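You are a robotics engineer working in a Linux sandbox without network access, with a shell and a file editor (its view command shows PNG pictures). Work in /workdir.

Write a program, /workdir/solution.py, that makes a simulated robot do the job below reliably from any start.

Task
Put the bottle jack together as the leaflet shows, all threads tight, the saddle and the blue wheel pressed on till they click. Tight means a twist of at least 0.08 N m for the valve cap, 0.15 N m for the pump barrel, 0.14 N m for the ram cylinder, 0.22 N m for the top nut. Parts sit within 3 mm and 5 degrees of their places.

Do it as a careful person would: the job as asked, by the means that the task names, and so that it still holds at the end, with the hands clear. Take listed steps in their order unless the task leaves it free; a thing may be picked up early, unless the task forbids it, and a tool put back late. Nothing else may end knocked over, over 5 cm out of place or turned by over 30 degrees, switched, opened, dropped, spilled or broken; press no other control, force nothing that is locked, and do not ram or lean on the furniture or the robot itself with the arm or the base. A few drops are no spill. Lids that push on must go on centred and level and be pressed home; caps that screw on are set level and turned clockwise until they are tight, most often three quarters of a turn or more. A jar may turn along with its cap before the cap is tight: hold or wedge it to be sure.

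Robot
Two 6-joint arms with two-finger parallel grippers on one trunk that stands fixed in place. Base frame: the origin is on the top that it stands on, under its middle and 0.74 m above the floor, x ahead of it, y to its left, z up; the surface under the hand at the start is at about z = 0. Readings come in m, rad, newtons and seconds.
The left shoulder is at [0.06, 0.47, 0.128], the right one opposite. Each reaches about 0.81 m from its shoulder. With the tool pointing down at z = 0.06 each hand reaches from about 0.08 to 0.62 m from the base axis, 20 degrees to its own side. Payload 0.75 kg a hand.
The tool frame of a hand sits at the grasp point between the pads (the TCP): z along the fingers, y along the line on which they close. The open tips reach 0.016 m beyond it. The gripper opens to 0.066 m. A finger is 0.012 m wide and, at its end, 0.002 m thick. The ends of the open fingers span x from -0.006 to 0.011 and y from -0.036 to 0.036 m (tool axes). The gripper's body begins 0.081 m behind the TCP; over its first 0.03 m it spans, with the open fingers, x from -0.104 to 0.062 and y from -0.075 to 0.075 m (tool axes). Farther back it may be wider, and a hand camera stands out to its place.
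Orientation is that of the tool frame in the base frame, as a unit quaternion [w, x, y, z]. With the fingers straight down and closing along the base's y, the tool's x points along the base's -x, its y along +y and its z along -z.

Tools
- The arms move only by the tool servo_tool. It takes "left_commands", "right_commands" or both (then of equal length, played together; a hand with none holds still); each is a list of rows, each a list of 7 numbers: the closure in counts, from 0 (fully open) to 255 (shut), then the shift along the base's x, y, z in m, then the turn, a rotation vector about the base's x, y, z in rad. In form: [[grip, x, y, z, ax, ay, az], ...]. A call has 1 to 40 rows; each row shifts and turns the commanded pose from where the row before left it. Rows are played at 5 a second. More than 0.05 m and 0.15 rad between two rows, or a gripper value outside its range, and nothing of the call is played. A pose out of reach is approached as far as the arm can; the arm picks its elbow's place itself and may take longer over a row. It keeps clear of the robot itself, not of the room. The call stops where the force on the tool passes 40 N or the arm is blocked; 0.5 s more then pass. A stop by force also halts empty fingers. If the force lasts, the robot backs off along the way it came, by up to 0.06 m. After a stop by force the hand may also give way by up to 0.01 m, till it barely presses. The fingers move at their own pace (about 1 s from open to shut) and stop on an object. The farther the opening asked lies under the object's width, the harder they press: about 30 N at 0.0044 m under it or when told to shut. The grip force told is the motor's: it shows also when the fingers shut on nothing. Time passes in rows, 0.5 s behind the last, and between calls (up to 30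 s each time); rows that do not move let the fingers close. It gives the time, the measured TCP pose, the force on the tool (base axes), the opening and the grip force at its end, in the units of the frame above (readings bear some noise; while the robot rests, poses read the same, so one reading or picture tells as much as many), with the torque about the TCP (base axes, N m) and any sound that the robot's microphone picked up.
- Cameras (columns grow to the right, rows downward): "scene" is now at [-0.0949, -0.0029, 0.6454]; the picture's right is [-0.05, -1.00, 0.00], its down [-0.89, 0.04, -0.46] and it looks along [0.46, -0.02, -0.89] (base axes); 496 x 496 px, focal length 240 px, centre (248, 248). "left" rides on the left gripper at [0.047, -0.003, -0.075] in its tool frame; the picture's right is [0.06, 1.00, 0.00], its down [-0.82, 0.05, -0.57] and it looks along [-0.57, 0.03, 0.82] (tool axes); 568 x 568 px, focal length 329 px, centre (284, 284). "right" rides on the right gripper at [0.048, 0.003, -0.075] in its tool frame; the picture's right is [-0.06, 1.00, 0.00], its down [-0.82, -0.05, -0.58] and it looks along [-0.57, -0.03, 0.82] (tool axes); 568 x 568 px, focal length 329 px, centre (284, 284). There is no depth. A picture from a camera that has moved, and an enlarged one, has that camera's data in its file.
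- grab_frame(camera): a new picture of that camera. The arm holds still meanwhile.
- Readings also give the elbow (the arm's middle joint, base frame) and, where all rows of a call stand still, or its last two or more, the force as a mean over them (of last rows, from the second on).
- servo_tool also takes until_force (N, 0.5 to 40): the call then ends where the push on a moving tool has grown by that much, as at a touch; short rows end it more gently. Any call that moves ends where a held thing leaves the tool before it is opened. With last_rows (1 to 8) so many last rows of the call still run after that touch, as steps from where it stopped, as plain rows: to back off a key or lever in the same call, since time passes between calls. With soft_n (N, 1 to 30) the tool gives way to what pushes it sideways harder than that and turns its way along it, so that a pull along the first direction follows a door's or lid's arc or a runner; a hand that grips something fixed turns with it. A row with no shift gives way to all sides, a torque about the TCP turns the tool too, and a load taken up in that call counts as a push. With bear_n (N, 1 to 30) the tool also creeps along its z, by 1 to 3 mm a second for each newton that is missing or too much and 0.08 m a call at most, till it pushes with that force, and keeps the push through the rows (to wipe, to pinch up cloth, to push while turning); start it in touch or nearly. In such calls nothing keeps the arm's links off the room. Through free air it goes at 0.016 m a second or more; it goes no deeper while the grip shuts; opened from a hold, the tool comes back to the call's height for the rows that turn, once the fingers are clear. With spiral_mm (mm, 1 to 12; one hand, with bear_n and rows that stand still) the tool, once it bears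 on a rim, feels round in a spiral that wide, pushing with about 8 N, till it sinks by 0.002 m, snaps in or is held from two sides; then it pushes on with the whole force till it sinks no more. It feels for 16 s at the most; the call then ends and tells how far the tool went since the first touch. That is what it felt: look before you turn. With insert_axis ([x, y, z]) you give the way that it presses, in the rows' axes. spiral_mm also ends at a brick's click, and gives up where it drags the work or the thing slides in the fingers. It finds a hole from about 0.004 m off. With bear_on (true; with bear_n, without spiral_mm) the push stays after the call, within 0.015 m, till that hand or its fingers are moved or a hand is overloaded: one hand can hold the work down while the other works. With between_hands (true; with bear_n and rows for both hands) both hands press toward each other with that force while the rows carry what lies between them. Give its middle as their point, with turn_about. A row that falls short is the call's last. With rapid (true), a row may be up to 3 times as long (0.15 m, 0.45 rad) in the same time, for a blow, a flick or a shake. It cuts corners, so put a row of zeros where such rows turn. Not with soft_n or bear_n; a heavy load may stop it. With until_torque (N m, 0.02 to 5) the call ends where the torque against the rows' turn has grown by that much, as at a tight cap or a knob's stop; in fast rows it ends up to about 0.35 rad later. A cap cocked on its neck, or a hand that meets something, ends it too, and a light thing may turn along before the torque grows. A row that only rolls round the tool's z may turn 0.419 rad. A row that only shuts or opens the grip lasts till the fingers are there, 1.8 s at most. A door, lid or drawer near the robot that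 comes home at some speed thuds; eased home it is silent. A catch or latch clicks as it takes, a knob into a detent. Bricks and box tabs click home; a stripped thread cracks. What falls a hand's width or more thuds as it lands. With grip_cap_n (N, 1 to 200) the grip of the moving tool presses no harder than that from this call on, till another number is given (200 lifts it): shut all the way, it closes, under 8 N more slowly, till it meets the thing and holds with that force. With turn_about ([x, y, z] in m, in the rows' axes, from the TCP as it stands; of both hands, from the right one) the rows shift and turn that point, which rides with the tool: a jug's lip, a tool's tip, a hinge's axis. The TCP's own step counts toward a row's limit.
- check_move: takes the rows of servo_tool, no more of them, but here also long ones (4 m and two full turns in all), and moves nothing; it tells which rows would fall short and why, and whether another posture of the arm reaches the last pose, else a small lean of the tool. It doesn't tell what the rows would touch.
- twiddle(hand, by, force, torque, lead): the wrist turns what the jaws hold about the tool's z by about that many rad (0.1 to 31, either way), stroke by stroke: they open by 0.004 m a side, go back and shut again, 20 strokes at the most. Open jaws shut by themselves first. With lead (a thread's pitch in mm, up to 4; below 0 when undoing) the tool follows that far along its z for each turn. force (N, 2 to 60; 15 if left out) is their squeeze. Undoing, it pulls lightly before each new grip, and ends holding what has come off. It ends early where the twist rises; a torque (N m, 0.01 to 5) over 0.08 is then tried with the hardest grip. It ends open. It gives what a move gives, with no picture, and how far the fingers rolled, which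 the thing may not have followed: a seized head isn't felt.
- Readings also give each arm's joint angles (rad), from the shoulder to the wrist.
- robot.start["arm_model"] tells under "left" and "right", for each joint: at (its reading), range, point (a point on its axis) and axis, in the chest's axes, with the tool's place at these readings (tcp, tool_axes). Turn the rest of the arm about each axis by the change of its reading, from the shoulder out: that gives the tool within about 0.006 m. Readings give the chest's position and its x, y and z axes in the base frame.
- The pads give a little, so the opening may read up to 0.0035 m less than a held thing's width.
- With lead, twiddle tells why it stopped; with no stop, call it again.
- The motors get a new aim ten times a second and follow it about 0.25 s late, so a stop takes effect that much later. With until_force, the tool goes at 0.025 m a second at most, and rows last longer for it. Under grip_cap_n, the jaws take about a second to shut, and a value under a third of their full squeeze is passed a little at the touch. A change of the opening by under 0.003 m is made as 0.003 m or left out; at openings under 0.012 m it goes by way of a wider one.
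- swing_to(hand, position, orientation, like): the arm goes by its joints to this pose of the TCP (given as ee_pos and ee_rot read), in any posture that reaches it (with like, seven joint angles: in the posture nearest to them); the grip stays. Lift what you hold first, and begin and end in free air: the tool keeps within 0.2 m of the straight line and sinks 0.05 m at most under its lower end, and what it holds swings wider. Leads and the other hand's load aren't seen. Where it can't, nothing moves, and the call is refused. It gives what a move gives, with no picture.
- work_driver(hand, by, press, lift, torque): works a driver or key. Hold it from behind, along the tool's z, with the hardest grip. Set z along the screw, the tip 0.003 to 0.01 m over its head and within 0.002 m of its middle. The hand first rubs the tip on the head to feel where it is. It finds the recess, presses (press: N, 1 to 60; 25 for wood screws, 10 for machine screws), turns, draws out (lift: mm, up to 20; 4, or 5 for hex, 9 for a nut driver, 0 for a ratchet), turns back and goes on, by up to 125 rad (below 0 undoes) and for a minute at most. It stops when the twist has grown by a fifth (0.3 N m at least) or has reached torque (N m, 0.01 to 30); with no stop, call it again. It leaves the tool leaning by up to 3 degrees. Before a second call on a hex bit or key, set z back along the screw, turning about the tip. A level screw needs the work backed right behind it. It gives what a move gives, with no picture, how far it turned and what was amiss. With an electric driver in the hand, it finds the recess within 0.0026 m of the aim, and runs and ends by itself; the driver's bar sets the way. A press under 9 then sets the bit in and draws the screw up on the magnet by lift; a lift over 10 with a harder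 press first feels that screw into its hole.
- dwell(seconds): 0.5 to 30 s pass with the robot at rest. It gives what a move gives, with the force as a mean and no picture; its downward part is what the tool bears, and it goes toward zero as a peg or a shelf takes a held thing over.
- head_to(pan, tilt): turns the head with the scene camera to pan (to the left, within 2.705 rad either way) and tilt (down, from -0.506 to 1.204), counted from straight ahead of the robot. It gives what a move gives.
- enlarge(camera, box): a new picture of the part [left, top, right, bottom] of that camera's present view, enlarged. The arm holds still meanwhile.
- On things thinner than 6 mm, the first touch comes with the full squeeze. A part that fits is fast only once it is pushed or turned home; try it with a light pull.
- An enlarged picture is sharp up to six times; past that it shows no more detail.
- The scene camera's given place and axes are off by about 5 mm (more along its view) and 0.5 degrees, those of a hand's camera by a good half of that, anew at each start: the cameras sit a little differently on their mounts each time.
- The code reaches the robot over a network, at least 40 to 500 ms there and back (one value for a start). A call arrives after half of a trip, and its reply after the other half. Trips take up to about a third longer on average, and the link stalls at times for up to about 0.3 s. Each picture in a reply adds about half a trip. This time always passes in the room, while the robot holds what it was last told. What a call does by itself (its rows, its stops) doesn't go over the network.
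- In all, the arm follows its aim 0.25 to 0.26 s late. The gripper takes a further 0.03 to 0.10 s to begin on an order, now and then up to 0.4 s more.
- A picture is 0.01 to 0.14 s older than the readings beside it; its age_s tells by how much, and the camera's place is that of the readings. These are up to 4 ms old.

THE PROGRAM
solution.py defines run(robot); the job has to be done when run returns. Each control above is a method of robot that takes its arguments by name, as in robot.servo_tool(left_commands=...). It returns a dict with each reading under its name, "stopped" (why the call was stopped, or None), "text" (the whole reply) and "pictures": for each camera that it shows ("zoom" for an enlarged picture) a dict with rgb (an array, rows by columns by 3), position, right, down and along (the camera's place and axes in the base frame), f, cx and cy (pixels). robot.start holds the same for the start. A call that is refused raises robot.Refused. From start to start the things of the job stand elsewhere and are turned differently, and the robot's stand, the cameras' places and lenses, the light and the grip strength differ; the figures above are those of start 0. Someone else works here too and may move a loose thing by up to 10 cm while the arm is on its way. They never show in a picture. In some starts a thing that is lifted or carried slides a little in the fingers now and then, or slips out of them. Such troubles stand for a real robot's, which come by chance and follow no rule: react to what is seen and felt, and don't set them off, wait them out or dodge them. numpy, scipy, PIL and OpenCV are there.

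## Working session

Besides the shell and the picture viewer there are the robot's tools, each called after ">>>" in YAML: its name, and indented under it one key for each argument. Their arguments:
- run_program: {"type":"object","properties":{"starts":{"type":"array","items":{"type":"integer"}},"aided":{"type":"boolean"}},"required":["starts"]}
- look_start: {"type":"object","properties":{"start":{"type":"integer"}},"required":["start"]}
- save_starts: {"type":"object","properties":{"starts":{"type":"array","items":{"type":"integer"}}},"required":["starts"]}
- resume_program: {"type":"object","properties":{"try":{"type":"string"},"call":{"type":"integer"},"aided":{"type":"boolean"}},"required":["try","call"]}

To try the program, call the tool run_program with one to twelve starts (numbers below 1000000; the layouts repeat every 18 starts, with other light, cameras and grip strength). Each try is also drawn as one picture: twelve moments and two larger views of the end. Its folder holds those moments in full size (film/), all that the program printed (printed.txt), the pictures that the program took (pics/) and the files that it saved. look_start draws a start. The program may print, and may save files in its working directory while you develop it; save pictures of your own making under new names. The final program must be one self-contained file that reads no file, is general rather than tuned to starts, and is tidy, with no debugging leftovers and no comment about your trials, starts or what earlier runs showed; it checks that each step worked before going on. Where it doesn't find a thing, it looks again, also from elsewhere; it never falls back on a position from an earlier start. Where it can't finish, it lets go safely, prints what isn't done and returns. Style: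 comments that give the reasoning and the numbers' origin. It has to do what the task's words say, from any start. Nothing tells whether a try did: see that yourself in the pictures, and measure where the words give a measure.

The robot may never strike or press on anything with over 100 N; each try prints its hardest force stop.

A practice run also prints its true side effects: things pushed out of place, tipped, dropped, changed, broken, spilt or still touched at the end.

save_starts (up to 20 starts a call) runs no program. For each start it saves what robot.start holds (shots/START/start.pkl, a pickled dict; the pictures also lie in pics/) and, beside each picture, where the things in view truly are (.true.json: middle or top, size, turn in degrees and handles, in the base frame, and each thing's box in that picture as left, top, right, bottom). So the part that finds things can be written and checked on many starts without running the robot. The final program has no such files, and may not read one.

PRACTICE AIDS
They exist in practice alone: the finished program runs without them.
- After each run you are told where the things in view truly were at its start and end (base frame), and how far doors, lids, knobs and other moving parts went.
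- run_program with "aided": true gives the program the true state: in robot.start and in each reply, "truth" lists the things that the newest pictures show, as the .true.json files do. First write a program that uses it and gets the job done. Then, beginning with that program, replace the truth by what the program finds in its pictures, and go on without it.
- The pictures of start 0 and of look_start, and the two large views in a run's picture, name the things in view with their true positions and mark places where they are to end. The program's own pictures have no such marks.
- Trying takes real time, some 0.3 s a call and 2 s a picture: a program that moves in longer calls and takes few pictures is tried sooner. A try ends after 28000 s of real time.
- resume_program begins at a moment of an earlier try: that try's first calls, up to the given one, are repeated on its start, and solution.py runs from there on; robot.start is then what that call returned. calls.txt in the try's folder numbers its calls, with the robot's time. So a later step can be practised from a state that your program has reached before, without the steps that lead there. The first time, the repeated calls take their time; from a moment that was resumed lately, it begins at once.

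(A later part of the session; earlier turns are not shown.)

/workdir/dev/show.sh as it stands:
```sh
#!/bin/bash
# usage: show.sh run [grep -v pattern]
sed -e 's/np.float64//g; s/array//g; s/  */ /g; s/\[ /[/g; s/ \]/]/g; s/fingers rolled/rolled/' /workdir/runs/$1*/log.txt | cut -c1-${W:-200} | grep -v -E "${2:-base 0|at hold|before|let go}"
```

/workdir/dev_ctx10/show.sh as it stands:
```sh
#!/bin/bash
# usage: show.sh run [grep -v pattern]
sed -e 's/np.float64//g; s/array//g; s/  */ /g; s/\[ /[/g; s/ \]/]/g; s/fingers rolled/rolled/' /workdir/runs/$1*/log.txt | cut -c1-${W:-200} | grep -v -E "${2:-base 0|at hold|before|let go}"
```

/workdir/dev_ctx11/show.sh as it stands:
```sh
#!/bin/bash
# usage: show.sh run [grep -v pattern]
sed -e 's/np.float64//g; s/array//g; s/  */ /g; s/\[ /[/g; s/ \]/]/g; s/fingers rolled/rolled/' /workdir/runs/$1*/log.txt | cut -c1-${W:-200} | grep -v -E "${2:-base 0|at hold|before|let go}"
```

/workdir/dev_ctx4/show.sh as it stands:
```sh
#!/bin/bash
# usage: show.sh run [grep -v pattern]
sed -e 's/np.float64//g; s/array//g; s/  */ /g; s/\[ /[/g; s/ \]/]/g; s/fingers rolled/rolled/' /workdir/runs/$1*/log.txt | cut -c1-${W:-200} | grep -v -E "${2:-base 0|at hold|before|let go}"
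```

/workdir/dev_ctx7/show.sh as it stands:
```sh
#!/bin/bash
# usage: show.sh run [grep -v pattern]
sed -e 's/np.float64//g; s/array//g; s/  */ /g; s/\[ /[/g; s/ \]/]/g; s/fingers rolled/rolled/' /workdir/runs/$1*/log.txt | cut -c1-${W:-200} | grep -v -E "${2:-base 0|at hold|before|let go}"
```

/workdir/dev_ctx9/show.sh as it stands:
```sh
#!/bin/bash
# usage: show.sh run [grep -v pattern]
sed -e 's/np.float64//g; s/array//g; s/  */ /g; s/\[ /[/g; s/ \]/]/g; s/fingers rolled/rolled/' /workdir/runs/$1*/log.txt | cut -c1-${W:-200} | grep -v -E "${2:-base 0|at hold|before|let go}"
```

>>> run_program:
  starts: [163,164,165,166,168,170,171,173,174,176,177,179]
  aided: false

```text
start 163: the program ran to its end; ended at 4088 s after 2365 calls; force stops 1, the hardest at 40 N; side effects: none; picture: runs/056_start163/film.png
truly, at the start (base frame, m): jack base middle [0.19, -0.024, 0.051], turned 96.0 degrees; check valve middle [0.307, 0.163, 0.012], turned 97.0 degrees; copper washer middle [0.385, 0.112, 0.017], turned -98.0 degrees; return spring middle [0.384, -0.291, 0.01], turned 3.0 degrees; pump plunger middle [0.312, 0.041, 0.021], turned -65.0 degrees; tank seal middle [0.421, 0.246, 0.019], turned -98.0 degrees; tank seal middle [0.41, 0.167, 0.019], turned -98.0 degrees; jack ram middle [0.374, -0.226, 0.073], turned -73.0 degrees; oil tank middle [0.518, 0.218, 0.045], turned -39.0 degrees; pump lever middle [0.187, -0.329, 0.009], turned -3.0 degrees; pivot pin middle [0.519, -0.312, 0.01], turned 174.0 degrees; jack handle middle [0.38, -0.408, 0.011], turned -109.0 degrees; valve cap middle [0.236, 0.172, 0.013], turned -68.0 degrees; valve cap middle [0.235, 0.257, 0.013], turned 49.0 degrees; pump barrel middle [0.306,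 -0.064, 0.013], turned -119.0 degrees; ram cylinder middle [0.446, 0.366, 0.015], turned 14.0 degrees
truly, at the end (base frame, m): jack base middle [0.186, -0.019, 0.051], turned 93.0 degrees; copper washer middle [0.182, 0.046, 0.019], turned -164.0 degrees; pump plunger middle [0.182, 0.045, 0.062], turned 75.0 degrees; tank seal middle [0.189, -0.045, 0.111], turned -133.0 degrees; tank seal middle [0.188, -0.045, 0.02], turned 79.0 degrees; jack ram middle [0.188, -0.046, 0.091], turned -42.0 degrees; oil tank middle [0.188, -0.046, 0.068], turned -133.0 degrees; pump lever middle [0.181, 0.048, 0.092], turned 93.0 degrees; pivot pin middle [0.194, 0.004, 0.093], turned 93.0 degrees; jack handle middle [0.176, 0.146, 0.085], turned 93.0 degrees; valve cap middle [0.161, -0.088, 0.036], turned 145.0 degrees; valve cap middle [0.219, -0.084, 0.036], turned -52.0 degrees; pump barrel middle [0.182, 0.046, 0.041], turned -167.0 degrees; top nut middle [0.187, -0.046, 0.127], turned -102.0 degrees; jack saddle middle [0.188, -0.046, 0.163], turned 48.0 degrees; release wheel middle [0.216, 0.038, 0.032], turned 108.0 degrees
Trouble with the tank: the tank slipped out of the fingers.
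Trouble with the tank: the tank does not go in.
Trouble with the tank: the tank does not go in.
Trouble with the tank: the tank does not go in.
Trouble with the tank: the tank slipped out of the fingers.
Trouble with the wheel: the left arm was stopped in row 1 (left hand): the force on the tool passed its limit at 40 N (the readings are from after the stop); the commanded pose is now the measured one.
Trouble with the wheel: the wheel does not click.
The jack is put together.

start 164: the program ran to its end; ended at 2794 s after 1952 calls; force stops 0; side effects: none; picture: runs/056_start164/film.png
truly, at the start (base frame, m): jack base middle [0.34, -0.029, 0.051], turned -20.0 degrees; check valve middle [0.258, 0.096, 0.012], turned -120.0 degrees; check valve middle [0.332, 0.192, 0.012], turned 166.0 degrees; copper washer middle [0.435, 0.144, 0.017], turned -82.0 degrees; return spring middle [0.216, -0.137, 0.01], turned 107.0 degrees; pump plunger middle [0.568, 0.335, 0.021], turned -68.0 degrees; tank seal middle [0.433, 0.283, 0.019], turned -82.0 degrees; tank seal middle [0.445, 0.204, 0.019], turned -82.0 degrees; jack ram middle [0.54, -0.256, 0.073], turned -108.0 degrees; oil tank middle [0.257, 0.211, 0.045], turned 55.0 degrees; pump lever middle [0.258, -0.338, 0.009], turned 0.0 degrees; pivot pin middle [0.55, -0.389, 0.01], turned 143.0 degrees; jack handle middle [0.413, -0.239, 0.011], turned -103.0 degrees; valve cap middle [0.198, 0.045, 0.013], turned -1.0 degrees; valve cap middle [0.173, 0.343, 0.013], turned -67.0 degrees; pump barrel middle [0.339, -0.18, 0.013], turned 3.0 degrees
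truly, at the end (base frame, m): jack base middle [0.24, 0.029, 0.051], turned -15.0 degrees; tank seal middle [0.214, 0.036, 0.111], turned -120.0 degrees; oil tank middle [0.213, 0.037, 0.068], turned 55.0 degrees; pump lever middle [0.306, 0.015, 0.092], turned -11.0 degrees; pivot pin middle [0.26, 0.014, 0.093], turned -14.0 degrees; jack handle middle [0.402, -0.004, 0.086], turned -11.0 degrees; valve cap middle [0.182, 0.075, 0.036], turned -60.0 degrees; valve cap middle [0.167, 0.019, 0.036], turned -117.0 degrees; pump barrel middle [0.302, 0.012, 0.041], turned -125.0 degrees; top nut middle [0.213, 0.036, 0.127], turned -152.0 degrees; jack saddle middle [0.214, 0.036, 0.163], turned 142.0 degrees; release wheel middle [0.284, -0.017, 0.032], turned 78.0 degrees; red rag middle [0.331, 0.752, 0.012], its own corners [[0.407, 0.845, 0.001], [0.265, 0.843, 0.001], [0.245, 0.676, 0.001], [0.401, 0.678, 0.002]], 48% lying open; parts board middle [0.445, 0.202, 0.015], turned -82.0 degrees
Trouble with the valve: the fingers did not close on the cap.
Trouble with the nut: the nut slipped out of the fingers.
Trouble with the handle: the handle slipped out of the fingers.
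Trouble with the handle: the handle is not on its seat.
Trouble with the handle: the handle had to be pushed out of its corner.
Trouble with the handle: no hand can get at the handle.
Trouble with the handle: no hand can get at the handle.
Trouble with the handle: no hand can get at the handle.
Trouble with the handle: no hand can get at the handle.
Trouble with the handle: no hand can get at the handle.
Trouble with the handle: no hand can get at the handle.
Stopped, as no hand can get at the handle. Not fitted: handle.

start 165: the program ran to its end; ended at 2797 s after 2023 calls; force stops 0; side effects: none; picture: runs/056_start165/film.png
truly, at the start (base frame, m): jack base middle [0.279, 0.058, 0.051], turned -90.0 degrees; check valve middle [0.366, 0.176, 0.012], turned -30.0 degrees; copper washer middle [0.428, 0.322, 0.017], turned -96.0 degrees; return spring middle [0.36, -0.166, 0.01], turned -20.0 degrees; pump plunger middle [0.474, 0.128, 0.021], turned -127.0 degrees; tank seal middle [0.461, 0.458, 0.019], turned -96.0 degrees; tank seal middle [0.452, 0.378, 0.019], turned -96.0 degrees; jack ram middle [0.52, -0.152, 0.073], turned -67.0 degrees; oil tank middle [0.351, 0.475, 0.045], turned -175.0 degrees; pump lever middle [0.332, -0.095, 0.009], turned -26.0 degrees; pivot pin middle [0.462, 0.024, 0.01], turned 169.0 degrees; jack handle middle [0.338, -0.255, 0.011], turned 33.0 degrees; valve cap middle [0.312, 0.394, 0.013], turned 166.0 degrees; valve cap middle [0.265, 0.199, 0.013], turned 84.0 degrees; pump barrel middle [0.449, -0.07, 0.013], turned -138.0 degrees; ram cylinder middle [0.118, 0.239, 0.015], turned 104.0 degrees
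truly, at the end (base frame, m): jack base middle [0.278, 0.062, 0.051], turned -90.0 degrees; copper washer middle [0.278, -0.004, 0.019], turned 68.0 degrees; return spring middle [0.278, -0.003, 0.066], turned 6.0 degrees; pump plunger middle [0.279, -0.004, 0.062], turned -40.0 degrees; tank seal middle [0.278, 0.088, 0.111], turned -104.0 degrees; tank seal middle [0.277, 0.088, 0.02], turned -87.0 degrees; oil tank middle [0.278, 0.089, 0.068], turned 128.0 degrees; pump lever middle [0.278, -0.005, 0.092], turned -90.0 degrees; pivot pin middle [0.268, 0.039, 0.093], turned -90.0 degrees; jack handle middle [0.278, -0.104, 0.085], turned -90.0 degrees; valve cap middle [0.248, 0.129, 0.036], turned 12.0 degrees; valve cap middle [0.306, 0.129, 0.036], turned -52.0 degrees; pump barrel middle [0.278, -0.003, 0.041], turned -68.0 degrees; top nut middle [0.277, 0.089, 0.127], turned -164.0 degrees; jack saddle middle [0.278, 0.088, 0.163], turned -29.0 degrees; release wheel middle [0.245, 0.006, 0.032], turned 58.0 degrees
Trouble with the cylinder: the cylinder slipped out of the fingers.
Trouble with the cylinder: the cylinder slipped out of the fingers.
Trouble with the plunger: the fingers did not close on the plunger.
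The jack is put together.

start 166: the program ran to its end; ended at 2485 s after 1778 calls; force stops 0; side effects: none; picture: runs/056_start166/film.png
truly, at the start (base frame, m): jack base middle [0.335, 0.009, 0.051], turned -90.0 degrees; check valve middle [0.424, -0.074, 0.012], turned 31.0 degrees; copper washer middle [0.434, 0.185, 0.017], turned -88.0 degrees; return spring middle [0.249, 0.111, 0.01], turned 23.0 degrees; pump plunger middle [0.312, 0.158, 0.021], turned -134.0 degrees; tank seal middle [0.446, 0.324, 0.019], turned -88.0 degrees; tank seal middle [0.449, 0.244, 0.019], turned -88.0 degrees; jack ram middle [0.574, -0.246, 0.073], turned -87.0 degrees; oil tank middle [0.335, 0.387, 0.045], turned 43.0 degrees; pump lever middle [0.208, -0.072, 0.009], turned 162.0 degrees; pivot pin middle [0.436, -0.226, 0.01], turned -168.0 degrees; jack handle middle [0.289, -0.213, 0.011], turned 18.0 degrees; valve cap middle [0.305, 0.222, 0.013], turned -92.0 degrees; valve cap middle [0.255, 0.216, 0.013], turned -3.0 degrees; pump barrel middle [0.148, -0.221, 0.013], turned 62.0 degrees; ram cylinder middle [0.104, 0.283, 0.015], turned -167.0 degrees
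truly, at the end (base frame, m): jack base middle [0.334, 0.068, 0.051], turned -87.0 degrees; copper washer middle [0.337, 0.004, 0.019], turned 112.0 degrees; return spring middle [0.337, 0.004, 0.066], turned 81.0 degrees; pump plunger middle [0.337, 0.004, 0.062], turned 168.0 degrees; tank seal middle [0.331, 0.095, 0.111], turned -168.0 degrees; tank seal middle [0.332, 0.095, 0.02], turned -88.0 degrees; oil tank middle [0.332, 0.096, 0.068], turned 2.0 degrees; pump lever middle [0.339, 0.001, 0.092], turned -86.0 degrees; pivot pin middle [0.326, 0.045, 0.093], turned -87.0 degrees; jack handle middle [0.346, -0.096, 0.085], turned -86.0 degrees; valve cap middle [0.36, 0.137, 0.036], turned -161.0 degrees; valve cap middle [0.302, 0.134, 0.036], turned -59.0 degrees; pump barrel middle [0.337, 0.004, 0.041], turned 10.0 degrees; top nut middle [0.333, 0.095, 0.127], turned 140.0 degrees; jack saddle middle [0.333, 0.095, 0.163], turned -68.0 degrees; release wheel middle [0.304, 0.012, 0.032], turned 112.0 degrees
Trouble with the spring: the spring is not where it was.
Trouble with the lever: the lever does not go in.
The jack is put together.

start 168: the program ran to its end; ended at 3794 s after 2321 calls; force stops 1, the hardest at 40 N; side effects: none; picture: runs/056_start168/film.png
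truly, at the start (base frame, m): jack base middle [0.327, -0.047, 0.051], turned 110.0 degrees; check valve middle [0.368, 0.274, 0.012], turned 144.0 degrees; copper washer middle [0.435, 0.141, 0.017], turned -90.0 degrees; return spring middle [0.16, -0.273, 0.01], turned 104.0 degrees; pump plunger middle [0.461, 0.363, 0.021], turned 100.0 degrees; tank seal middle [0.453, 0.279, 0.019], turned -90.0 degrees; tank seal middle [0.453, 0.199, 0.019], turned -90.0 degrees; jack ram middle [0.508, -0.277, 0.073], turned -81.0 degrees; oil tank middle [0.309, 0.156, 0.045], turned 63.0 degrees; pump lever middle [0.354, -0.251, 0.009], turned 164.0 degrees; pivot pin middle [0.276, -0.38, 0.01], turned -158.0 degrees; jack handle middle [0.432, -0.034, 0.011], turned -88.0 degrees; valve cap middle [0.223, 0.112, 0.013], turned -29.0 degrees; valve cap middle [0.265, 0.276, 0.013], turned 50.0 degrees; pump barrel middle [0.54, -0.335, 0.013], turned -94.0 degrees; ram cylinder middle [0.34, 0.37, 0.015], turned 89.0 degrees
truly, at the end (base frame, m): jack base middle [0.322, 0.134, 0.051], turned 94.0 degrees; pump plunger middle [0.317, 0.198, 0.062], turned 58.0 degrees; tank seal middle [0.323, 0.107, 0.02], turned 92.0 degrees; oil tank middle [0.323, 0.107, 0.068], turned 21.0 degrees; pump lever middle [0.128, 0.146, 0.009], turned -91.0 degrees; pivot pin middle [0.276, -0.38, 0.01], turned -158.0 degrees; jack handle middle [0.432, -0.034, 0.011], turned -88.0 degrees; valve cap middle [0.298, 0.065, 0.036], turned -39.0 degrees; valve cap middle [0.356, 0.07, 0.036], turned -145.0 degrees; pump barrel middle [0.317, 0.199, 0.041], turned 97.0 degrees; top nut middle [0.324, 0.107, 0.127], turned 22.0 degrees; jack saddle middle [0.323, 0.107, 0.163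], turned -117.0 degrees; release wheel middle [0.35, 0.192, 0.032], turned -167.0 degrees; red rag middle [0.331, 0.752, 0.012], its own corners [[0.407, 0.845, 0.001], [0.265, 0.843, 0.001], [0.245, 0.676, 0.001], [0.401, 0.678, 0.002]], 48% lying open; parts board middle [0.453, 0.197, 0.015], turned -90.0 degrees
Trouble with the cylinder: the cylinder slipped out of the fingers.
Trouble with the plunger: the plunger does not go in.
Trouble with the plunger: the plunger does not go in.
Trouble with the lever: the lever slipped out of the fingers.
Trouble with the lever: the lever does not go in.
Trouble with the lever: the lever does not go in.
Trouble with the lever: the left arm was stopped in row 1 (left hand): the force on the tool passed its limit at 40 N (the readings are from after the stop); the commanded pose is now the measured one.
Trouble with the lever: the lever does not go in.
Trouble with the lever: the lever does not go in.
Trouble with the lever: the lever slipped out of the fingers.
Trouble with the lever: the lever does not go in.
Trouble with the lever: the lever does not go in.
Stopped, as the lever does not go in. Not fitted: lever, pin, handle.

start 170: the program ran to its end; ended at 2319 s after 1685 calls; force stops 0; side effects: none; picture: runs/056_start170/film.png
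truly, at the start (base frame, m): jack base middle [0.232, 0.176, 0.051], turned -25.0 degrees; check valve middle [0.235, 0.065, 0.012], turned -167.0 degrees; copper washer middle [0.411, 0.25, 0.017], turned -90.0 degrees; return spring middle [0.306, -0.182, 0.01], turned -114.0 degrees; pump plunger middle [0.244, 0.374, 0.021], turned 22.0 degrees; tank seal middle [0.428, 0.388, 0.019], turned -90.0 degrees; tank seal middle [0.428, 0.308, 0.019], turned -90.0 degrees; jack ram middle [0.346, -0.099, 0.073], turned -79.0 degrees; oil tank middle [0.373, 0.018, 0.045], turned 125.0 degrees; pump lever middle [0.155, -0.064, 0.009], turned -150.0 degrees; pivot pin middle [0.397, -0.07, 0.01], turned 3.0 degrees; jack handle middle [0.296, -0.292, 0.011], turned -143.0 degrees; valve cap middle [0.44, -0.008, 0.013], turned -85.0 degrees; valve cap middle [0.026, 0.189, 0.013], turned -56.0 degrees; pump barrel middle [0.16, -0.205, 0.013], turned -72.0 degrees; ram cylinder middle [0.539, 0.385, 0.015], turned 125.0 degrees
truly, at the end (base frame, m): jack base middle [0.231, 0.186, 0.051], turned -24.0 degrees; copper washer middle [0.29, 0.159, 0.019], turned 142.0 degrees; return spring middle [0.29, 0.16, 0.066], turned 138.0 degrees; pump plunger middle [0.29, 0.159, 0.062], turned 14.0 degrees; tank seal middle [0.207, 0.196, 0.02], turned -17.0 degrees; oil tank middle [0.206, 0.197, 0.068], turned 124.0 degrees; pump lever middle [0.293, 0.159, 0.092], turned -24.0 degrees; pivot pin middle [0.248, 0.168, 0.093], turned -24.0 degrees; jack handle middle [0.383, 0.12, 0.085], turned -24.0 degrees; valve cap middle [0.158, 0.187, 0.036], turned -63.0 degrees; valve cap middle [0.182, 0.24, 0.036], turned -111.0 degrees; pump barrel middle [0.29, 0.159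, 0.041], turned -31.0 degrees; top nut middle [0.206, 0.197, 0.127], turned 142.0 degrees; jack saddle middle [0.206, 0.197, 0.163], turned -70.0 degrees; release wheel middle [0.267, 0.133, 0.033], turned 139.0 degrees; parts board middle [0.428, 0.306, 0.015], turned -90.0 degrees
Trouble with the nut: the nut is not where it was.
Trouble with the nut: the nut slipped out of the fingers.
The jack is put together.

start 171: the program ran to its end; ended at 2835 s after 1944 calls; force stops 0; side effects: none; picture: runs/056_start171/film.png
truly, at the start (base frame, m): jack base middle [0.414, -0.111, 0.051], turned 5.0 degrees; return spring middle [0.22, -0.359, 0.01], turned 47.0 degrees; pump plunger middle [0.325, 0.191, 0.021], turned -46.0 degrees; tank seal middle [0.446, 0.358, 0.019], turned -84.0 degrees; tank seal middle [0.454, 0.278, 0.019], turned -84.0 degrees; jack ram middle [0.546, -0.266, 0.073], turned -59.0 degrees; oil tank middle [0.272, -0.072, 0.045], turned -124.0 degrees; pump lever middle [0.436, -0.249, 0.009], turned 43.0 degrees; pivot pin middle [0.287, -0.31, 0.01], turned -19.0 degrees; jack handle middle [0.399, -0.41, 0.011], turned 156.0 degrees; valve cap middle [0.29, 0.033, 0.013], turned -103.0 degrees; valve cap middle [0.262, 0.374, 0.013], turned 96.0 degrees; pump barrel middle [0.312, -0.227, 0.013], turned -116.0 degrees; ram cylinder middle [0.366, 0.08, 0.015], turned -71.0 degrees; top nut middle [0.139, 0.328, 0.013], turned 89.0 degrees; jack saddle middle [0.273, -0.165, 0.008], turned 116.0 degrees
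truly, at the end (base frame, m): jack base middle [0.215, 0.023, 0.051], turned -22.0 degrees; copper washer middle [0.275, -0.001, 0.019], turned 129.0 degrees; return spring middle [0.275, -0.002, 0.066], turned -23.0 degrees; pump plunger middle [0.275, -0.001, 0.062], turned -7.0 degrees; tank seal middle [0.19, 0.033, 0.02], turned -109.0 degrees; oil tank middle [0.191, 0.033, 0.068], turned -103.0 degrees; pump lever middle [0.278, -0.001, 0.092], turned -22.0 degrees; pivot pin middle [0.232, 0.005, 0.093], turned -22.0 degrees; jack handle middle [0.369, -0.038, 0.086], turned -22.0 degrees; valve cap middle [0.164, 0.075, 0.036], turned -172.0 degrees; valve cap middle [0.142, 0.021, 0.036], turned 78.0 degrees; pump barrel middle [0.275, -0.001, 0.041], turned -131.0 degrees; top nut middle [0.19, 0.033, 0.127], turned 25.0 degrees; jack saddle middle [0.19, 0.033, 0.163], turned 128.0 degrees; release wheel middle [0.254, -0.028, 0.032], turned -101.0 degrees; red rag middle [0.331, 0.752, 0.012], its own corners [[0.407, 0.845, 0.001], [0.265, 0.843, 0.001], [0.245, 0.676, 0.001], [0.401, 0.678, 0.002]], 48% lying open
Trouble with the cap: the fingers did not close on the cap.
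Trouble with the ram: the ram does not go in.
The jack is put together.

start 173: the program ran to its end; ended at 2646 s after 1942 calls; force stops 0; side effects: none; picture: runs/056_start173/film.png
truly, at the start (base frame, m): jack base middle [0.346, 0.018, 0.051], turned -93.0 degrees; check valve middle [0.441, -0.096, 0.012], turned -74.0 degrees; check valve middle [0.248, 0.071, 0.012], turned -131.0 degrees; copper washer middle [0.443, 0.172, 0.017], turned -90.0 degrees; return spring middle [0.453, -0.036, 0.01], turned -107.0 degrees; pump plunger middle [0.494, 0.042, 0.021], turned -60.0 degrees; tank seal middle [0.461, 0.31, 0.019], turned -90.0 degrees; tank seal middle [0.461, 0.23, 0.019], turned -90.0 degrees; jack ram middle [0.426, -0.158, 0.073], turned -120.0 degrees; oil tank middle [0.188, 0.01, 0.045], turned -52.0 degrees; pump lever middle [0.108, -0.283, 0.009], turned 34.0 degrees; pivot pin middle [0.322, -0.221, 0.01], turned 20.0 degrees; jack handle middle [0.424, -0.255, 0.011], turned -42.0 degrees; valve cap middle [0.381, 0.316, 0.013], turned 138.0 degrees; valve cap middle [0.343, 0.229, 0.013], turned 34.0 degrees; pump barrel middle [0.428, -0.362, 0.013], turned -70.0 degrees
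truly, at the end (base frame, m): jack base middle [0.35, 0.074, 0.051], turned -90.0 degrees; copper washer middle [0.35, 0.009, 0.019], turned 59.0 degrees; pump plunger middle [0.35, 0.009, 0.062], turned -45.0 degrees; tank seal middle [0.351, 0.1, 0.111], turned -106.0 degrees; oil tank middle [0.351, 0.1, 0.068], turned -30.0 degrees; pump lever middle [0.352, 0.006, 0.092], turned -88.0 degrees; pivot pin middle [0.341, 0.051, 0.093], turned -90.0 degrees; jack handle middle [0.355, -0.092, 0.085], turned -88.0 degrees; valve cap middle [0.321, 0.141, 0.036], turned 153.0 degrees; valve cap middle [0.379, 0.141, 0.036], turned -134.0 degrees; pump barrel middle [0.35, 0.009, 0.041], turned -75.0 degrees; top nut middle [0.35, 0.101, 0.127], turned -61.0 degrees; jack saddle middle [0.351, 0.101, 0.163], turned -173.0 degrees; release wheel middle [0.317, 0.019, 0.032], turned 132.0 degrees; red rag middle [0.331, 0.752, 0.012], its own corners [[0.407, 0.845, 0.001], [0.265, 0.843, 0.001], [0.245, 0.676, 0.001], [0.401, 0.678, 0.002]], 48% lying open; parts board middle [0.461, 0.228, 0.015], turned -90.0 degrees
Trouble with the ram: the ram slipped out of the fingers.
Trouble with the pin: the pin slipped out of the fingers.
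Trouble with the handle: the handle slipped out of the fingers.
Trouble with the handle: the handle slipped out of the fingers.
The jack is put together.

start 174: the program ran to its end; ended at 2462 s after 1739 calls; force stops 0; side effects: none; picture: runs/056_start174/film.png
truly, at the start (base frame, m): jack base middle [0.13, -0.142, 0.051], turned -91.0 degrees; check valve middle [0.283, -0.239, 0.012], turned -14.0 degrees; check valve middle [0.505, 0.196, 0.012], turned -83.0 degrees; copper washer middle [0.402, 0.102, 0.017], turned -90.0 degrees; return spring middle [0.501, -0.331, 0.01], turned -165.0 degrees; pump plunger middle [0.171, 0.159, 0.021], turned 16.0 degrees; tank seal middle [0.421, 0.24, 0.019], turned -90.0 degrees; tank seal middle [0.421, 0.16, 0.019], turned -90.0 degrees; jack ram middle [0.449, -0.299, 0.073], turned -97.0 degrees; oil tank middle [0.065, 0.155, 0.045], turned 96.0 degrees; pump lever middle [0.282, -0.471, 0.009], turned -33.0 degrees; pivot pin middle [0.413, -0.123, 0.01], turned 74.0 degrees; jack handle middle [0.376, -0.281, 0.011], turned 114.0 degrees; valve cap middle [0.339, -0.001, 0.013], turned -99.0 degrees; valve cap middle [0.29, 0.339, 0.013], turned -1.0 degrees; pump barrel middle [0.231, 0.115, 0.013], turned -176.0 degrees
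truly, at the end (base frame, m): jack base middle [0.194, 0.006, 0.051], turned -46.0 degrees; copper washer middle [0.239, -0.041, 0.019], turned 103.0 degrees; return spring middle [0.239, -0.041, 0.067], turned -66.0 degrees; pump plunger middle [0.239, -0.042, 0.062], turned 32.0 degrees; tank seal middle [0.177, 0.025, 0.02], turned -48.0 degrees; oil tank middle [0.175, 0.026, 0.068], turned 103.0 degrees; pump lever middle [0.241, -0.042, 0.092], turned -45.0 degrees; pivot pin middle [0.203, -0.017, 0.093], turned -46.0 degrees; jack handle middle [0.31, -0.112, 0.085], turned -46.0 degrees; valve cap middle [0.169, 0.074, 0.036], turned -69.0 degrees; valve cap middle [0.127, 0.034, 0.036], turned -51.0 degrees; pump barrel middle [0.239, -0.041, 0.041], turned 76.0 degrees; top nut middle [0.175, 0.025, 0.127], turned 117.0 degrees; jack saddle middle [0.176, 0.025, 0.163], turned -16.0 degrees; release wheel middle [0.208, -0.057, 0.032], turned -55.0 degrees; red rag middle [0.281, 0.702, 0.012], its own corners [[0.357, 0.795, 0.001], [0.215, 0.793, 0.001], [0.195, 0.626, 0.001], [0.351, 0.628, 0.002]], 48% lying open
Trouble with the ram: the ram does not go in.
The jack is put together.

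start 176: the program ran to its end; ended at 3298 s after 2268 calls; force stops 0; side effects: none; picture: runs/056_start176/film.png
truly, at the start (base frame, m): jack base middle [0.267, 0.086, 0.051], turned -111.0 degrees; check valve middle [0.449, 0.051, 0.012], turned -115.0 degrees; copper washer middle [0.4, 0.214, 0.017], turned -94.0 degrees; return spring middle [0.144, -0.248, 0.01], turned 48.0 degrees; pump plunger middle [0.166, 0.277, 0.021], turned 81.0 degrees; tank seal middle [0.427, 0.35, 0.019], turned -94.0 degrees; tank seal middle [0.422, 0.27, 0.019], turned -94.0 degrees; jack ram middle [0.498, -0.241, 0.073], turned -68.0 degrees; oil tank middle [0.135, 0.184, 0.045], turned 157.0 degrees; pump lever middle [0.017, -0.28, 0.009], turned -3.0 degrees; pivot pin middle [0.036, -0.1, 0.01], turned 165.0 degrees; jack handle middle [0.292, -0.109, 0.011], turned -18.0 degrees; valve cap middle [0.329, 0.355, 0.013], turned -170.0 degrees; valve cap middle [0.129, 0.337, 0.013], turned -4.0 degrees; pump barrel middle [0.256, -0.203, 0.013], turned -27.0 degrees; ram cylinder middle [0.443, 0.004, 0.015], turned -138.0 degrees
truly, at the end (base frame, m): jack base middle [0.26, 0.099, 0.051], turned -108.0 degrees; pump plunger middle [0.239, 0.037, 0.062], turned 12.0 degrees; tank seal middle [0.268, 0.123, 0.111], turned -109.0 degrees; tank seal middle [0.267, 0.123, 0.02], turned -108.0 degrees; oil tank middle [0.268, 0.124, 0.068], turned 131.0 degrees; pump lever middle [-0.047, -0.323, 0.009], turned -2.0 degrees; pivot pin middle [0.036, -0.1, 0.01], turned 165.0 degrees; jack handle middle [0.292, -0.109, 0.011], turned -18.0 degrees; valve cap middle [0.308, 0.153, 0.036], turned 163.0 degrees; valve cap middle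 [0.253, 0.171, 0.036], turned 14.0 degrees; pump barrel middle [0.239, 0.037, 0.041], turned 175.0 degrees; top nut middle [0.268, 0.124, 0.127], turned 103.0 degrees; jack saddle middle [0.268, 0.124, 0.163], turned -110.0 degrees; release wheel middle [0.211, 0.057, 0.032], turned -8.0 degrees; parts board middle [0.422, 0.268, 0.015], turned -94.0 degrees; red rag middle [0.281, 0.802, 0.012], its own corners [[0.357, 0.895, 0.001], [0.215, 0.893, 0.001], [0.195, 0.726, 0.001], [0.351, 0.728, 0.002]], 48% lying open
Trouble with the barrel: the barrel slipped out of the fingers.
Trouble with the cylinder: the cylinder slipped out of the fingers.
Trouble with the tank: the tank does not go in.
Trouble with the plunger: the plunger does not go in.
Trouble with the lever: the lever is not where it was.
Trouble with the lever: the lever is not to be seen.
Trouble with the lever: the lever is not to be seen.
Trouble with the lever: the lever is not to be seen.
Trouble with the lever: the lever is not to be seen.
Trouble with the lever: the lever is not to be seen.
Trouble with the lever: the lever is not to be seen.
Trouble with the lever: the lever is not to be seen.
Trouble with the lever: the lever is not to be seen.
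Stopped, as the lever is not to be seen. Not fitted: lever, pin, handle.

start 177: the program ran to its end; ended at 3367 s after 2286 calls; force stops 0; side effects: none; picture: runs/056_start177/film.png
truly, at the start (base frame, m): jack base middle [0.46, 0.094, 0.051], turned 98.0 degrees; check valve middle [0.407, 0.213, 0.012], turned 1.0 degrees; copper washer middle [0.428, 0.315, 0.017], turned -99.0 degrees; return spring middle [0.143, 0.026, 0.01], turned 79.0 degrees; pump plunger middle [0.303, 0.153, 0.021], turned -31.0 degrees; tank seal middle [0.468, 0.449, 0.019], turned -99.0 degrees; tank seal middle [0.455, 0.37, 0.019], turned -99.0 degrees; jack ram middle [0.501, -0.204, 0.073], turned -91.0 degrees; oil tank middle [0.321, 0.233, 0.045], turned -29.0 degrees; pump lever middle [0.287, -0.199, 0.009], turned -154.0 degrees; pivot pin middle [0.118, -0.299, 0.01], turned 22.0 degrees; jack handle middle [0.427, -0.314, 0.011], turned 157.0 degrees; valve cap middle [0.347, 0.534, 0.013], turned 167.0 degrees; valve cap middle [0.197, 0.339, 0.013], turned 98.0 degrees; pump barrel middle [0.308, -0.047, 0.013], turned -9.0 degrees; ram cylinder middle [0.348, 0.049, 0.015], turned -108.0 degrees
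truly, at the end (base frame, m): jack base middle [0.323, 0.149, 0.051], turned 93.0 degrees; copper washer middle [0.319, 0.214, 0.019], turned -160.0 degrees; return spring middle [0.32, 0.214, 0.067], turned -110.0 degrees; pump plunger middle [0.319, 0.214, 0.062], turned 102.0 degrees; oil tank middle [0.324, 0.122, 0.068], turned 34.0 degrees; pump lever middle [0.321, 0.217, 0.092], turned 91.0 degrees; pivot pin middle [0.331, 0.173, 0.093], turned 93.0 degrees; jack handle middle [0.318, 0.315, 0.085], turned 91.0 degrees; valve cap middle [0.355, 0.083, 0.036], turned 96.0 degrees; valve cap middle [0.297, 0.081, 0.036], turned -92.0 degrees; pump barrel middle [0.319, 0.214, 0.041], turned 131.0 degrees; top nut middle [0.324, 0.122, 0.127], turned 17.0 degrees; jack saddle middle [0.324, 0.122, 0.163], turned -127.0 degrees; release wheel middle [0.353, 0.206, 0.032], turned 142.0 degrees; parts board middle [0.455, 0.368, 0.015], turned -99.0 degrees
Trouble with the cap: the base is not where it was.
Trouble with the cylinder: the cylinder slipped out of the fingers.
Trouble with the tank: the tank does not go in.
Trouble with the spring: the spring is not where it was.
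Trouble with the handle: the handle is not on its seat.
Trouble with the handle: the handle is not where it was.
The jack is put together.

start 179: the program ran to its end; ended at 2758 s after 1707 calls; force stops 0; side effects: none; picture: runs/056_start179/film.png
truly, at the start (base frame, m): jack base middle [0.342, 0.046, 0.051], turned -72.0 degrees; check valve middle [0.338, 0.215, 0.012], turned -146.0 degrees; copper washer middle [0.452, 0.169, 0.017], turned -90.0 degrees; return spring middle [0.393, -0.117, 0.01], turned 171.0 degrees; pump plunger middle [0.191, 0.275, 0.021], turned -18.0 degrees; tank seal middle [0.47, 0.307, 0.019], turned -90.0 degrees; tank seal middle [0.47, 0.227, 0.019], turned -90.0 degrees; jack ram middle [0.448, -0.212, 0.073], turned -62.0 degrees; oil tank middle [0.074, 0.081, 0.045], turned 53.0 degrees; pump lever middle [0.358, -0.202, 0.009], turned 115.0 degrees; pivot pin middle [0.275, -0.337, 0.01], turned -89.0 degrees; jack handle middle [0.135, -0.05, 0.011], turned -135.0 degrees; valve cap middle [0.071, 0.259, 0.013], turned 1.0 degrees; valve cap middle [0.297, 0.26, 0.013], turned 83.0 degrees; pump barrel middle [0.188, -0.303, 0.013], turned -10.0 degrees; ram cylinder middle [0.477, 0.007, 0.015], turned -112.0 degrees
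truly, at the end (base frame, m): jack base middle [0.339, 0.095, 0.051], turned -84.0 degrees; copper washer middle [0.346, 0.031, 0.019], turned 66.0 degrees; pump plunger middle [0.346, 0.031, 0.062], turned -27.0 degrees; tank seal middle [0.337, 0.122, 0.111], turned -98.0 degrees; oil tank middle [0.336, 0.123, 0.068], turned 79.0 degrees; pump lever middle [0.347, 0.028, 0.092], turned -84.0 degrees; pivot pin middle [0.332, 0.071, 0.093], turned -84.0 degrees; jack handle middle [0.359, -0.069, 0.086], turned -83.0 degrees; valve cap middle [0.303, 0.159, 0.036], turned 80.0 degrees; valve cap middle [0.36, 0.165, 0.036], turned 88.0 degrees; pump barrel middle [0.346, 0.031, 0.041], turned -74.0 degrees; top nut middle [0.336, 0.122, 0.127], turned 24.0 degrees; jack saddle middle [0.336, 0.122, 0.163], turned -70.0 degrees; release wheel middle [0.312, 0.037, 0.032], turned 10.0 degrees; red rag middle [0.331, 0.752, 0.012], its own corners [[0.407, 0.845, 0.001], [0.265, 0.843, 0.001], [0.245, 0.676, 0.001], [0.401, 0.678, 0.002]], 48% lying open; parts board middle [0.47, 0.225, 0.015], turned -90.0 degrees
Trouble with the handle: the handle does not go in.
The jack is put together.
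```

```bash
cd /workdir/dev; cp -r ../dev ../dev_ctx17 2>/dev/null; ls -la /workdir/runs/056_start1{64,68,76}/log.pkl; grep -n "TROUBLE" /workdir/runs/056_start168/log.txt | cut -c1-80; n=$(grep -n "saved 15 " /workdir/runs/056_start168/log.txt | cut -d: -f1); W=165 ./show.sh 056_start168 "XXX" | tail -n +$n | grep -v -E "base 0|at hold|let go|stock|saved|lower |unsuited|travel" | head -90
```

```text
-rw-r--r-- 1 agent agent 260693935 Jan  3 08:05 /workdir/runs/056_start164/log.pkl
-rw-r--r-- 1 agent agent 299545332 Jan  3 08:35 /workdir/runs/056_start168/log.pkl
-rw-r--r-- 1 agent agent 382976533 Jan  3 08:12 /workdir/runs/056_start176/log.pkl
379:[856] TROUBLE the cylinder slipped out of the fingers
790:[1660] TROUBLE the plunger does not go in
822:[1706] TROUBLE the plunger does not go in
872:[1815] TROUBLE the lever slipped out of the fingers
917:[1881] TROUBLE the lever does not go in
966:[1956] TROUBLE the lever does not go in
973:[1974] TROUBLE the left arm was stopped in row 1 (left hand): the force on t
1019:[2046] TROUBLE the lever does not go in
1064:[2116] TROUBLE the lever does not go in
1081:[2160] TROUBLE the lever slipped out of the fingers
1124:[2223] TROUBLE the lever does not go in
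1173:[2303] TROUBLE the lever does not go in
[1773] plan lever 0.295 right tilts [0, 0] to [228.5 0. 9.2] cam [0.1 0.99] hold Hold(station=52, lean=1.5707963267948966, aside=0, cant=0, rise=0)
[1777] other way 0.734
[1777] refind lever 0.964 [0.21 1.68 0.] 0.478
[1783] gripped 15.400 33.400 [0.35 0.23 -0.18 -1.94 -0.68 0.87]
[1789] load lever False 15.400 ((0.47), ([0.46, -0.02, 0.79, 0.01, 0.27, 0.08])) ((0.51), ([-0.75, 0.07, 0.54, -0.14, 1.91, 0.27]))
[1793] put left -0.0 side [0.7 1.18 0.] tilt [-0.63 -0.32 0.04] F [0.51 2.02 -0.05] w 15.4 
[1797] plan lever 0.430 left tilts [0, 0] to [313.71 157.92 93.] cam [1. 0.] hold Hold(station=52, lean=1.5707963267948966, aside=0, cant=0, rise=0)
[1801] other way 0.788
[1801] refind lever 0.874 [0.4 -0.07 0.] -0.237
[1811] gripped 15.400 32.700 [0.24 0.33 1.14 -0.42 3.86 6.51]
[1815] TROUBLE the lever slipped out of the fingers
[1828] refresh True []
[1834] plan lever 0.824 left tilts [0, 0] to [313.71 157.74 93.] cam [1. -0.] hold Hold(station=52, lean=1.5707963267948966, aside=0, cant=0, rise=0)
[1837] other way 0.679
[1837] refind lever 0.726 [-0.08 -1.54 0.] -0.982
[1846] gripped 17.400 33.600 [0.27 0.57 -0.19 -4.24 0.02 3.79]
[1852] load lever False 17.400 ((-0.06), ([-0.09, -0.03, -0.01, -0.01, 0.01, 0.03])) ((0.44), ([1.49, -1.28, -2.58, -0.28, -0.43, -0.26]))
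[1853] advance left 52.3 side [-0.75 0.83 0.] tilt [-0.52 -0.09 0.3] F [-0.2 1. -0.1] w 17.4 
[1854] advance left 45.6 side [-1.34 1.11 0.] tilt [-0.14 0.34 0.09] F [0. 0.5 1.3] w 17.4 
[1855] advance left 41.6 side [-0.67 0.07 0.] tilt [-0.12 0.17 0.19] F [1. -1.5 0.9] w 17.4 
[1856] advance left 39.3 side [-0.09 0.04 0.] tilt [0.16 -0.22 -0.27] F [-0.4 -0.5 2.1] w 17.4 
[1857] advance left 35.7 side [0. 0.13 0.] tilt [0.25 -0.3 -0.32] F [0.6 0.2 0.8] w 17.4 
[1858] advance left 35.6 side [0.69 0.12 0.] tilt [-0.07 -0.32 -0.25] F [-0.2 -0.2 0.7] w 17.4 
[1859] advance left 33.9 side [0.91 1.39 0.] tilt [-0.11 0.16 -0.25] F [-1.9 2.4 -2.] w 17.4 
[1861] load lever False 17.400 ((0.41), ([0.03, -0.01, -0.13, -0.03, -0.07, 0.01])) ((0.41), ([0.15, 0.01, -0.5 , -0.16, -0.8 , 0.]))
[1868] load lever False 17.400 ((0.43), ([-0.05, -0.02, -0.14, -0.04, -0.12, 0.06])) ((0.44), ([0.12, -0. , -0.23, -0.2 , -0.47, 0.06]))
[1873] wriggle 2.200 left 17.1 side [-0.61 2. 0.] tilt [0.06 0.49 -0.15] F [-2.2 4. -1.1] w 17.4 
[1874] wriggle 2.200 left 17.4 side [0.66 -0.93 0.] tilt [-0.3 -0.27 0.02] F [-2. 3. 2.2] w 17.4 
[1875] wriggle 2.500 left 17.0 side [0.21 -0.79 0.] tilt [-0.23 -0.02 0.1] F [-1.4 1.6 3.] w 17.4 
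[1876] wriggle 3 left 15.8 side [-0.94 -0.04 0.] tilt [-0.1 0.48 0.42] F [-0.5 1.9 2.] w 17.4 
[1877] wriggle 3.500 left 15.1 side [1.25 0.13 0.] tilt [-0.24 0.14 0.02] F [-1.2 1.9 0.8] w 17.4 
[1878] wriggle 4.500 left 13.6 side [-1.83 -0.77 0.] tilt [0.32 0.26 0.28] F [-1.2 1.8 3.1] w 17.4 
[1879] bear left 13.5 side [-1.87 -0.78 0.] tilt [0.33 0.26 0.44] F [-1.81 1.11 2.79] w 17.4 
[1880] wriggle 2.200 left 12.7 side [-0.51 0.37 0.] tilt [-0.1 0.64 0.6] F [-4. 3.2 -0.4] w 17.4 
[1881] bear left 12.7 side [-0.55 0.26 0.] tilt [-0.1 0.64 0.76] F [-3.93 3.24 3.3] w 17.4 
[1881] TROUBLE the lever does not go in
[1894] refresh True []
[1897] load lever True 17.400 ((-0.04), ([-0.03, 0.04, -0.28, 0.01, -0.01, -0.09])) ((0.42), ([-0.7 , -0.04, -1.65, -0.24, -19.51, 0.57]))
[1903] landed [-1.6 2.2 20.3] [1.13 -0.32 1.52]
[1905] put left 4.9 side [1.07 -0.2 0.] tilt [-0.04 -0.19 -0.06] F [2.67 -2.17 4.11] w 17.4 
[1913] plan lever 0.794 left tilts [0, 0] to [314.07 157.58 93.] cam [1. 0.] hold Hold(station=52, lean=1.5707963267948966, aside=0, cant=0, rise=0)
[1916] other way 0.766
[1916] refind lever 0.806 [-0.78 -0.51 0.] -0.320
[1921] gripped 17.400 32.900 [-0.25 0.22 0.35 2.32 -4.5 -1.58]
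[1927] load lever False 17.400 ((0.0), ([-0.05, -0.03, -0.01, -0.01, -0.01, -0.01])) ((0.28), ([3.59, -1.03, -2.12, 0.17, 1.29, -1.2]))
[1928] advance left 40.1 side [-0.62 1.72 0.] tilt [-0.08 0.03 -0.26] F [1.7 -1.8 -0.5] w 17.4 
[1929] advance left 39.5 side [0.25 0.52 0.] tilt [-0.36 -0.47 -0.07] F [0.2 -0.1 0.6] w 17.4 
[1930] advance left 35.7 side [-0.1 0.82 0.] tilt [0.01 0.11 -0.07] F [-0.4 1.6 -0.9] w 17.4 
[1931] advance left 33.7 side [-0.43 1.11 0.] tilt [0.02 0.11 -0.06] F [1.3 -0.8 1.5] w 17.4 
[1933] load lever False 17.400 ((0.29), ([0.1 , -0. , -0.16, 0.02, 0.06, 0.02])) ((0.41), ([4.27, -0.35, -2.04, -0.11, -2.15, 0.42]))
[1941] load lever False 17.400 ((0.41), ([-0.08, -0.04, -0.33, -0.02, -0.11, 0.1])) ((0.41), ([1.61, -0. , -0.97, -0.13, -1.44, 0.03]))
[1946] wriggle 2.200 left 18.7 side [-0.38 0.97 0.] tilt [-0.63 -3.14 0.37] F [-1.8 4.2 1.5] w 17.4 
[1947] wriggle 2.200 left 18.6 side [0.12 0.25 0.] tilt [-0.61 -3.3 0.61] F [-1.6 2.2 7.8] w 17.4 
[1948] wriggle 2.500 left 18.4 side [-0.49 0.38 0.] tilt [-0.39 -3.04 0.37] F [0.4 1.4 -1.8] w 17.4 
[1949] wriggle 3 left 18.3 side [0.42 -0.15 0.] tilt [-0.61 -3.3 0.62] F [-2.1 2.7 3.2] w 17.4 
[1950] wriggle 3.500 left 17.8 side [1.71 -0.66 0.] tilt [-0.85 -3.39 0.38] F [0.9 0.5 2.3] w 17.4 
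[1951] wriggle 4.500 left 16.6 side [-1.78 -0.43 0.] tilt [0.12 -3.18 0.39] F [0.8 -0.9 5.1] w 17.4 
[1952] wriggle 5.500 left 15.1 side [-0.32 1.73 0.] tilt [-0.08 -2.54 0.21] F [-2.9 3.3 -2.5] w 17.4 
[1953] bear left 15.2 side [0.67 0.69 0.] tilt [-0.39 -2.88 0.38] F [-0.6 1.16 3.04] w 17.4 
[1954] wriggle 2.200 left 15.1 side [1.15 -0.34 0.] tilt [-0.44 -3.29 0.23] F [-0.9 1.2 3.] w 17.4 
[1955] wriggle 2.200 left 14.3 side [-0.01 0.49 0.] tilt [0.03 -2.95 0.39] F [-1.1 2. 5.2] w 17.4 
[1956] bear left 14.3 side [-0.01 0.49 0.] tilt [0.03 -2.95 0.39] F [-0.77 1.94 3.09] w 17.4 
[1956] TROUBLE the lever does not go in
[1969] refresh True []
[1972] load lever True 17.400 ((0.06), ([0.01, 0.28, -0.17, 0.07, -0.03, -0.37])) ((0.46), ([1.38, -0.08, -2.47, -0.47, -19.48, 0.9]))
[1974] TROUBLE the left arm was stopped in row 1 (left hand): the force on the tool passed its limit at 40 N (the readings are from after the stop); the commanded po
[1987] refresh True []
[1990] load lever True 17.400 ((0.4), ([-0.11, 0.02, 0.23, -0.06, 0.02, 0.11])) ((0.42), ([-0.9 , -0. , 0.89, -0.04, -0.41, 0.05]))
[1993] landed [-0.2 0.1 18.1] [0.33 -0.1 1.97]
[1995] put left 5.2 side [0.19 0.45 0.] tilt [0.05 0.02 -0.55] F [-0.8 0.7 2.1] w 17.4 stops so far: 1, the hardest at 40 N
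[2003] plan lever 1.197 left tilts [0, 0] to [316.87 154.78 93.] cam [1. 0.] hold Hold(station=52, lean=1.5707963267948966, aside=0, cant=0, rise=0)
[2006] other way 0.703
[2006] refind lever 0.772 [5.22 -5.91 0.] 0.030
[2014] gripped 17.400 33.100 [0.27 0.08 -0.11 2.13 0.04 -6.29]
[2020] load lever False 17.400 ((-0.02), ([0.04, -0.29, 0.1 , -0.03, 0.01, 0.08])) ((0.28), ([5.36, -1.13, -1.31, 0.19, 1.99, -1.15]))
[2021] advance left 37.7 side [-0.44 1.22 0.] tilt [-0.16 0.14 -0.43] F [4.1 -4.5 -1.2] w 17.4 
[2022] advance left 37.0 side [-1.4 -0.21 0.] tilt [-0.11 -0.35 0.24] F [-0.2 -0.8 0.3] w 17.4 
[2023] advance left 35.2 side [-1.31 -0.37 0.] tilt [0.13 -0.09 0.32] F [-3.1 1.9 -1.9] w 17.4 
[2025] load lever False 17.400 ((0.29), ([0.12, -0.02, -0.16, 0.02, 0.06, 0.02])) ((0.4), ([3.38, -0.26, -1.69, -0.12, -1.67, 0.32]))
[2033] load lever False 17.400 ((0.43), ([-0.08, -0.01, -0.28, -0.02, -0.11, 0.05])) ((0.43), ([1.24, 0. , -0.79, -0.12, -1.17, 0.02]))
[2038] wriggle 2.200 left 17.3 side [-0.73 1.56 0.] tilt [-0.32 -2.39 -0.21] F [-1.8 3.8 -0.4] w 17.4 
[2039] wriggle 2.200 left 17.8 side [0.9 -1.14 0.] tilt [-0.69 -3.14 -0.12] F [-1.2 2.1 4.1] w 17.4 
[2040] wriggle 2.500 left 17.2 side [0.09 -0.2 0.] tilt [-0.21 -2.79 -0.04] F [-2.3 4.1 4.1] w 17.4 
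[2041] wriggle 3 left 16.1 side [-0.53 0.14 0.] tilt [-0.23 -2.47 0.03] F [-2.7 3.6 0.7] w 17.4 
[2042] wriggle 3.500 left 15.2 side [0.61 -0.1 0.] tilt [-0.54 -2.64 0.13] F [1.1 0.1 5.1] w 17.4 
[2043] wriggle 4.500 left 13.5 side [-2.47 -0.51 0.] tilt [0.2 -2.7 0.22] F [-2.2 2.7 -0.8] w 17.4 
[2044] bear left 13.5 side [-2.47 -0.51 0.] tilt [0.2 -2.7 0.22] F [-2.27 2.56 2.67] w 17.4 stops so far: 1, the hardest at 40 N
[2045] wriggle 2.200 left 13.1 side [-0.84 -0.82 0.] tilt [-0.53 -2.64 0.63] F [-2.4 2. 0.9] w 17.4 
[2046] bear left 13.1 side [-0.86 -0.81 0.] tilt [-0.45 -2.56 0.78] F [-2.65 2.19 2.9] w 17.4 stops so far: 1, the hardest at 40 N
[2046] TROUBLE the lever does not go in
```

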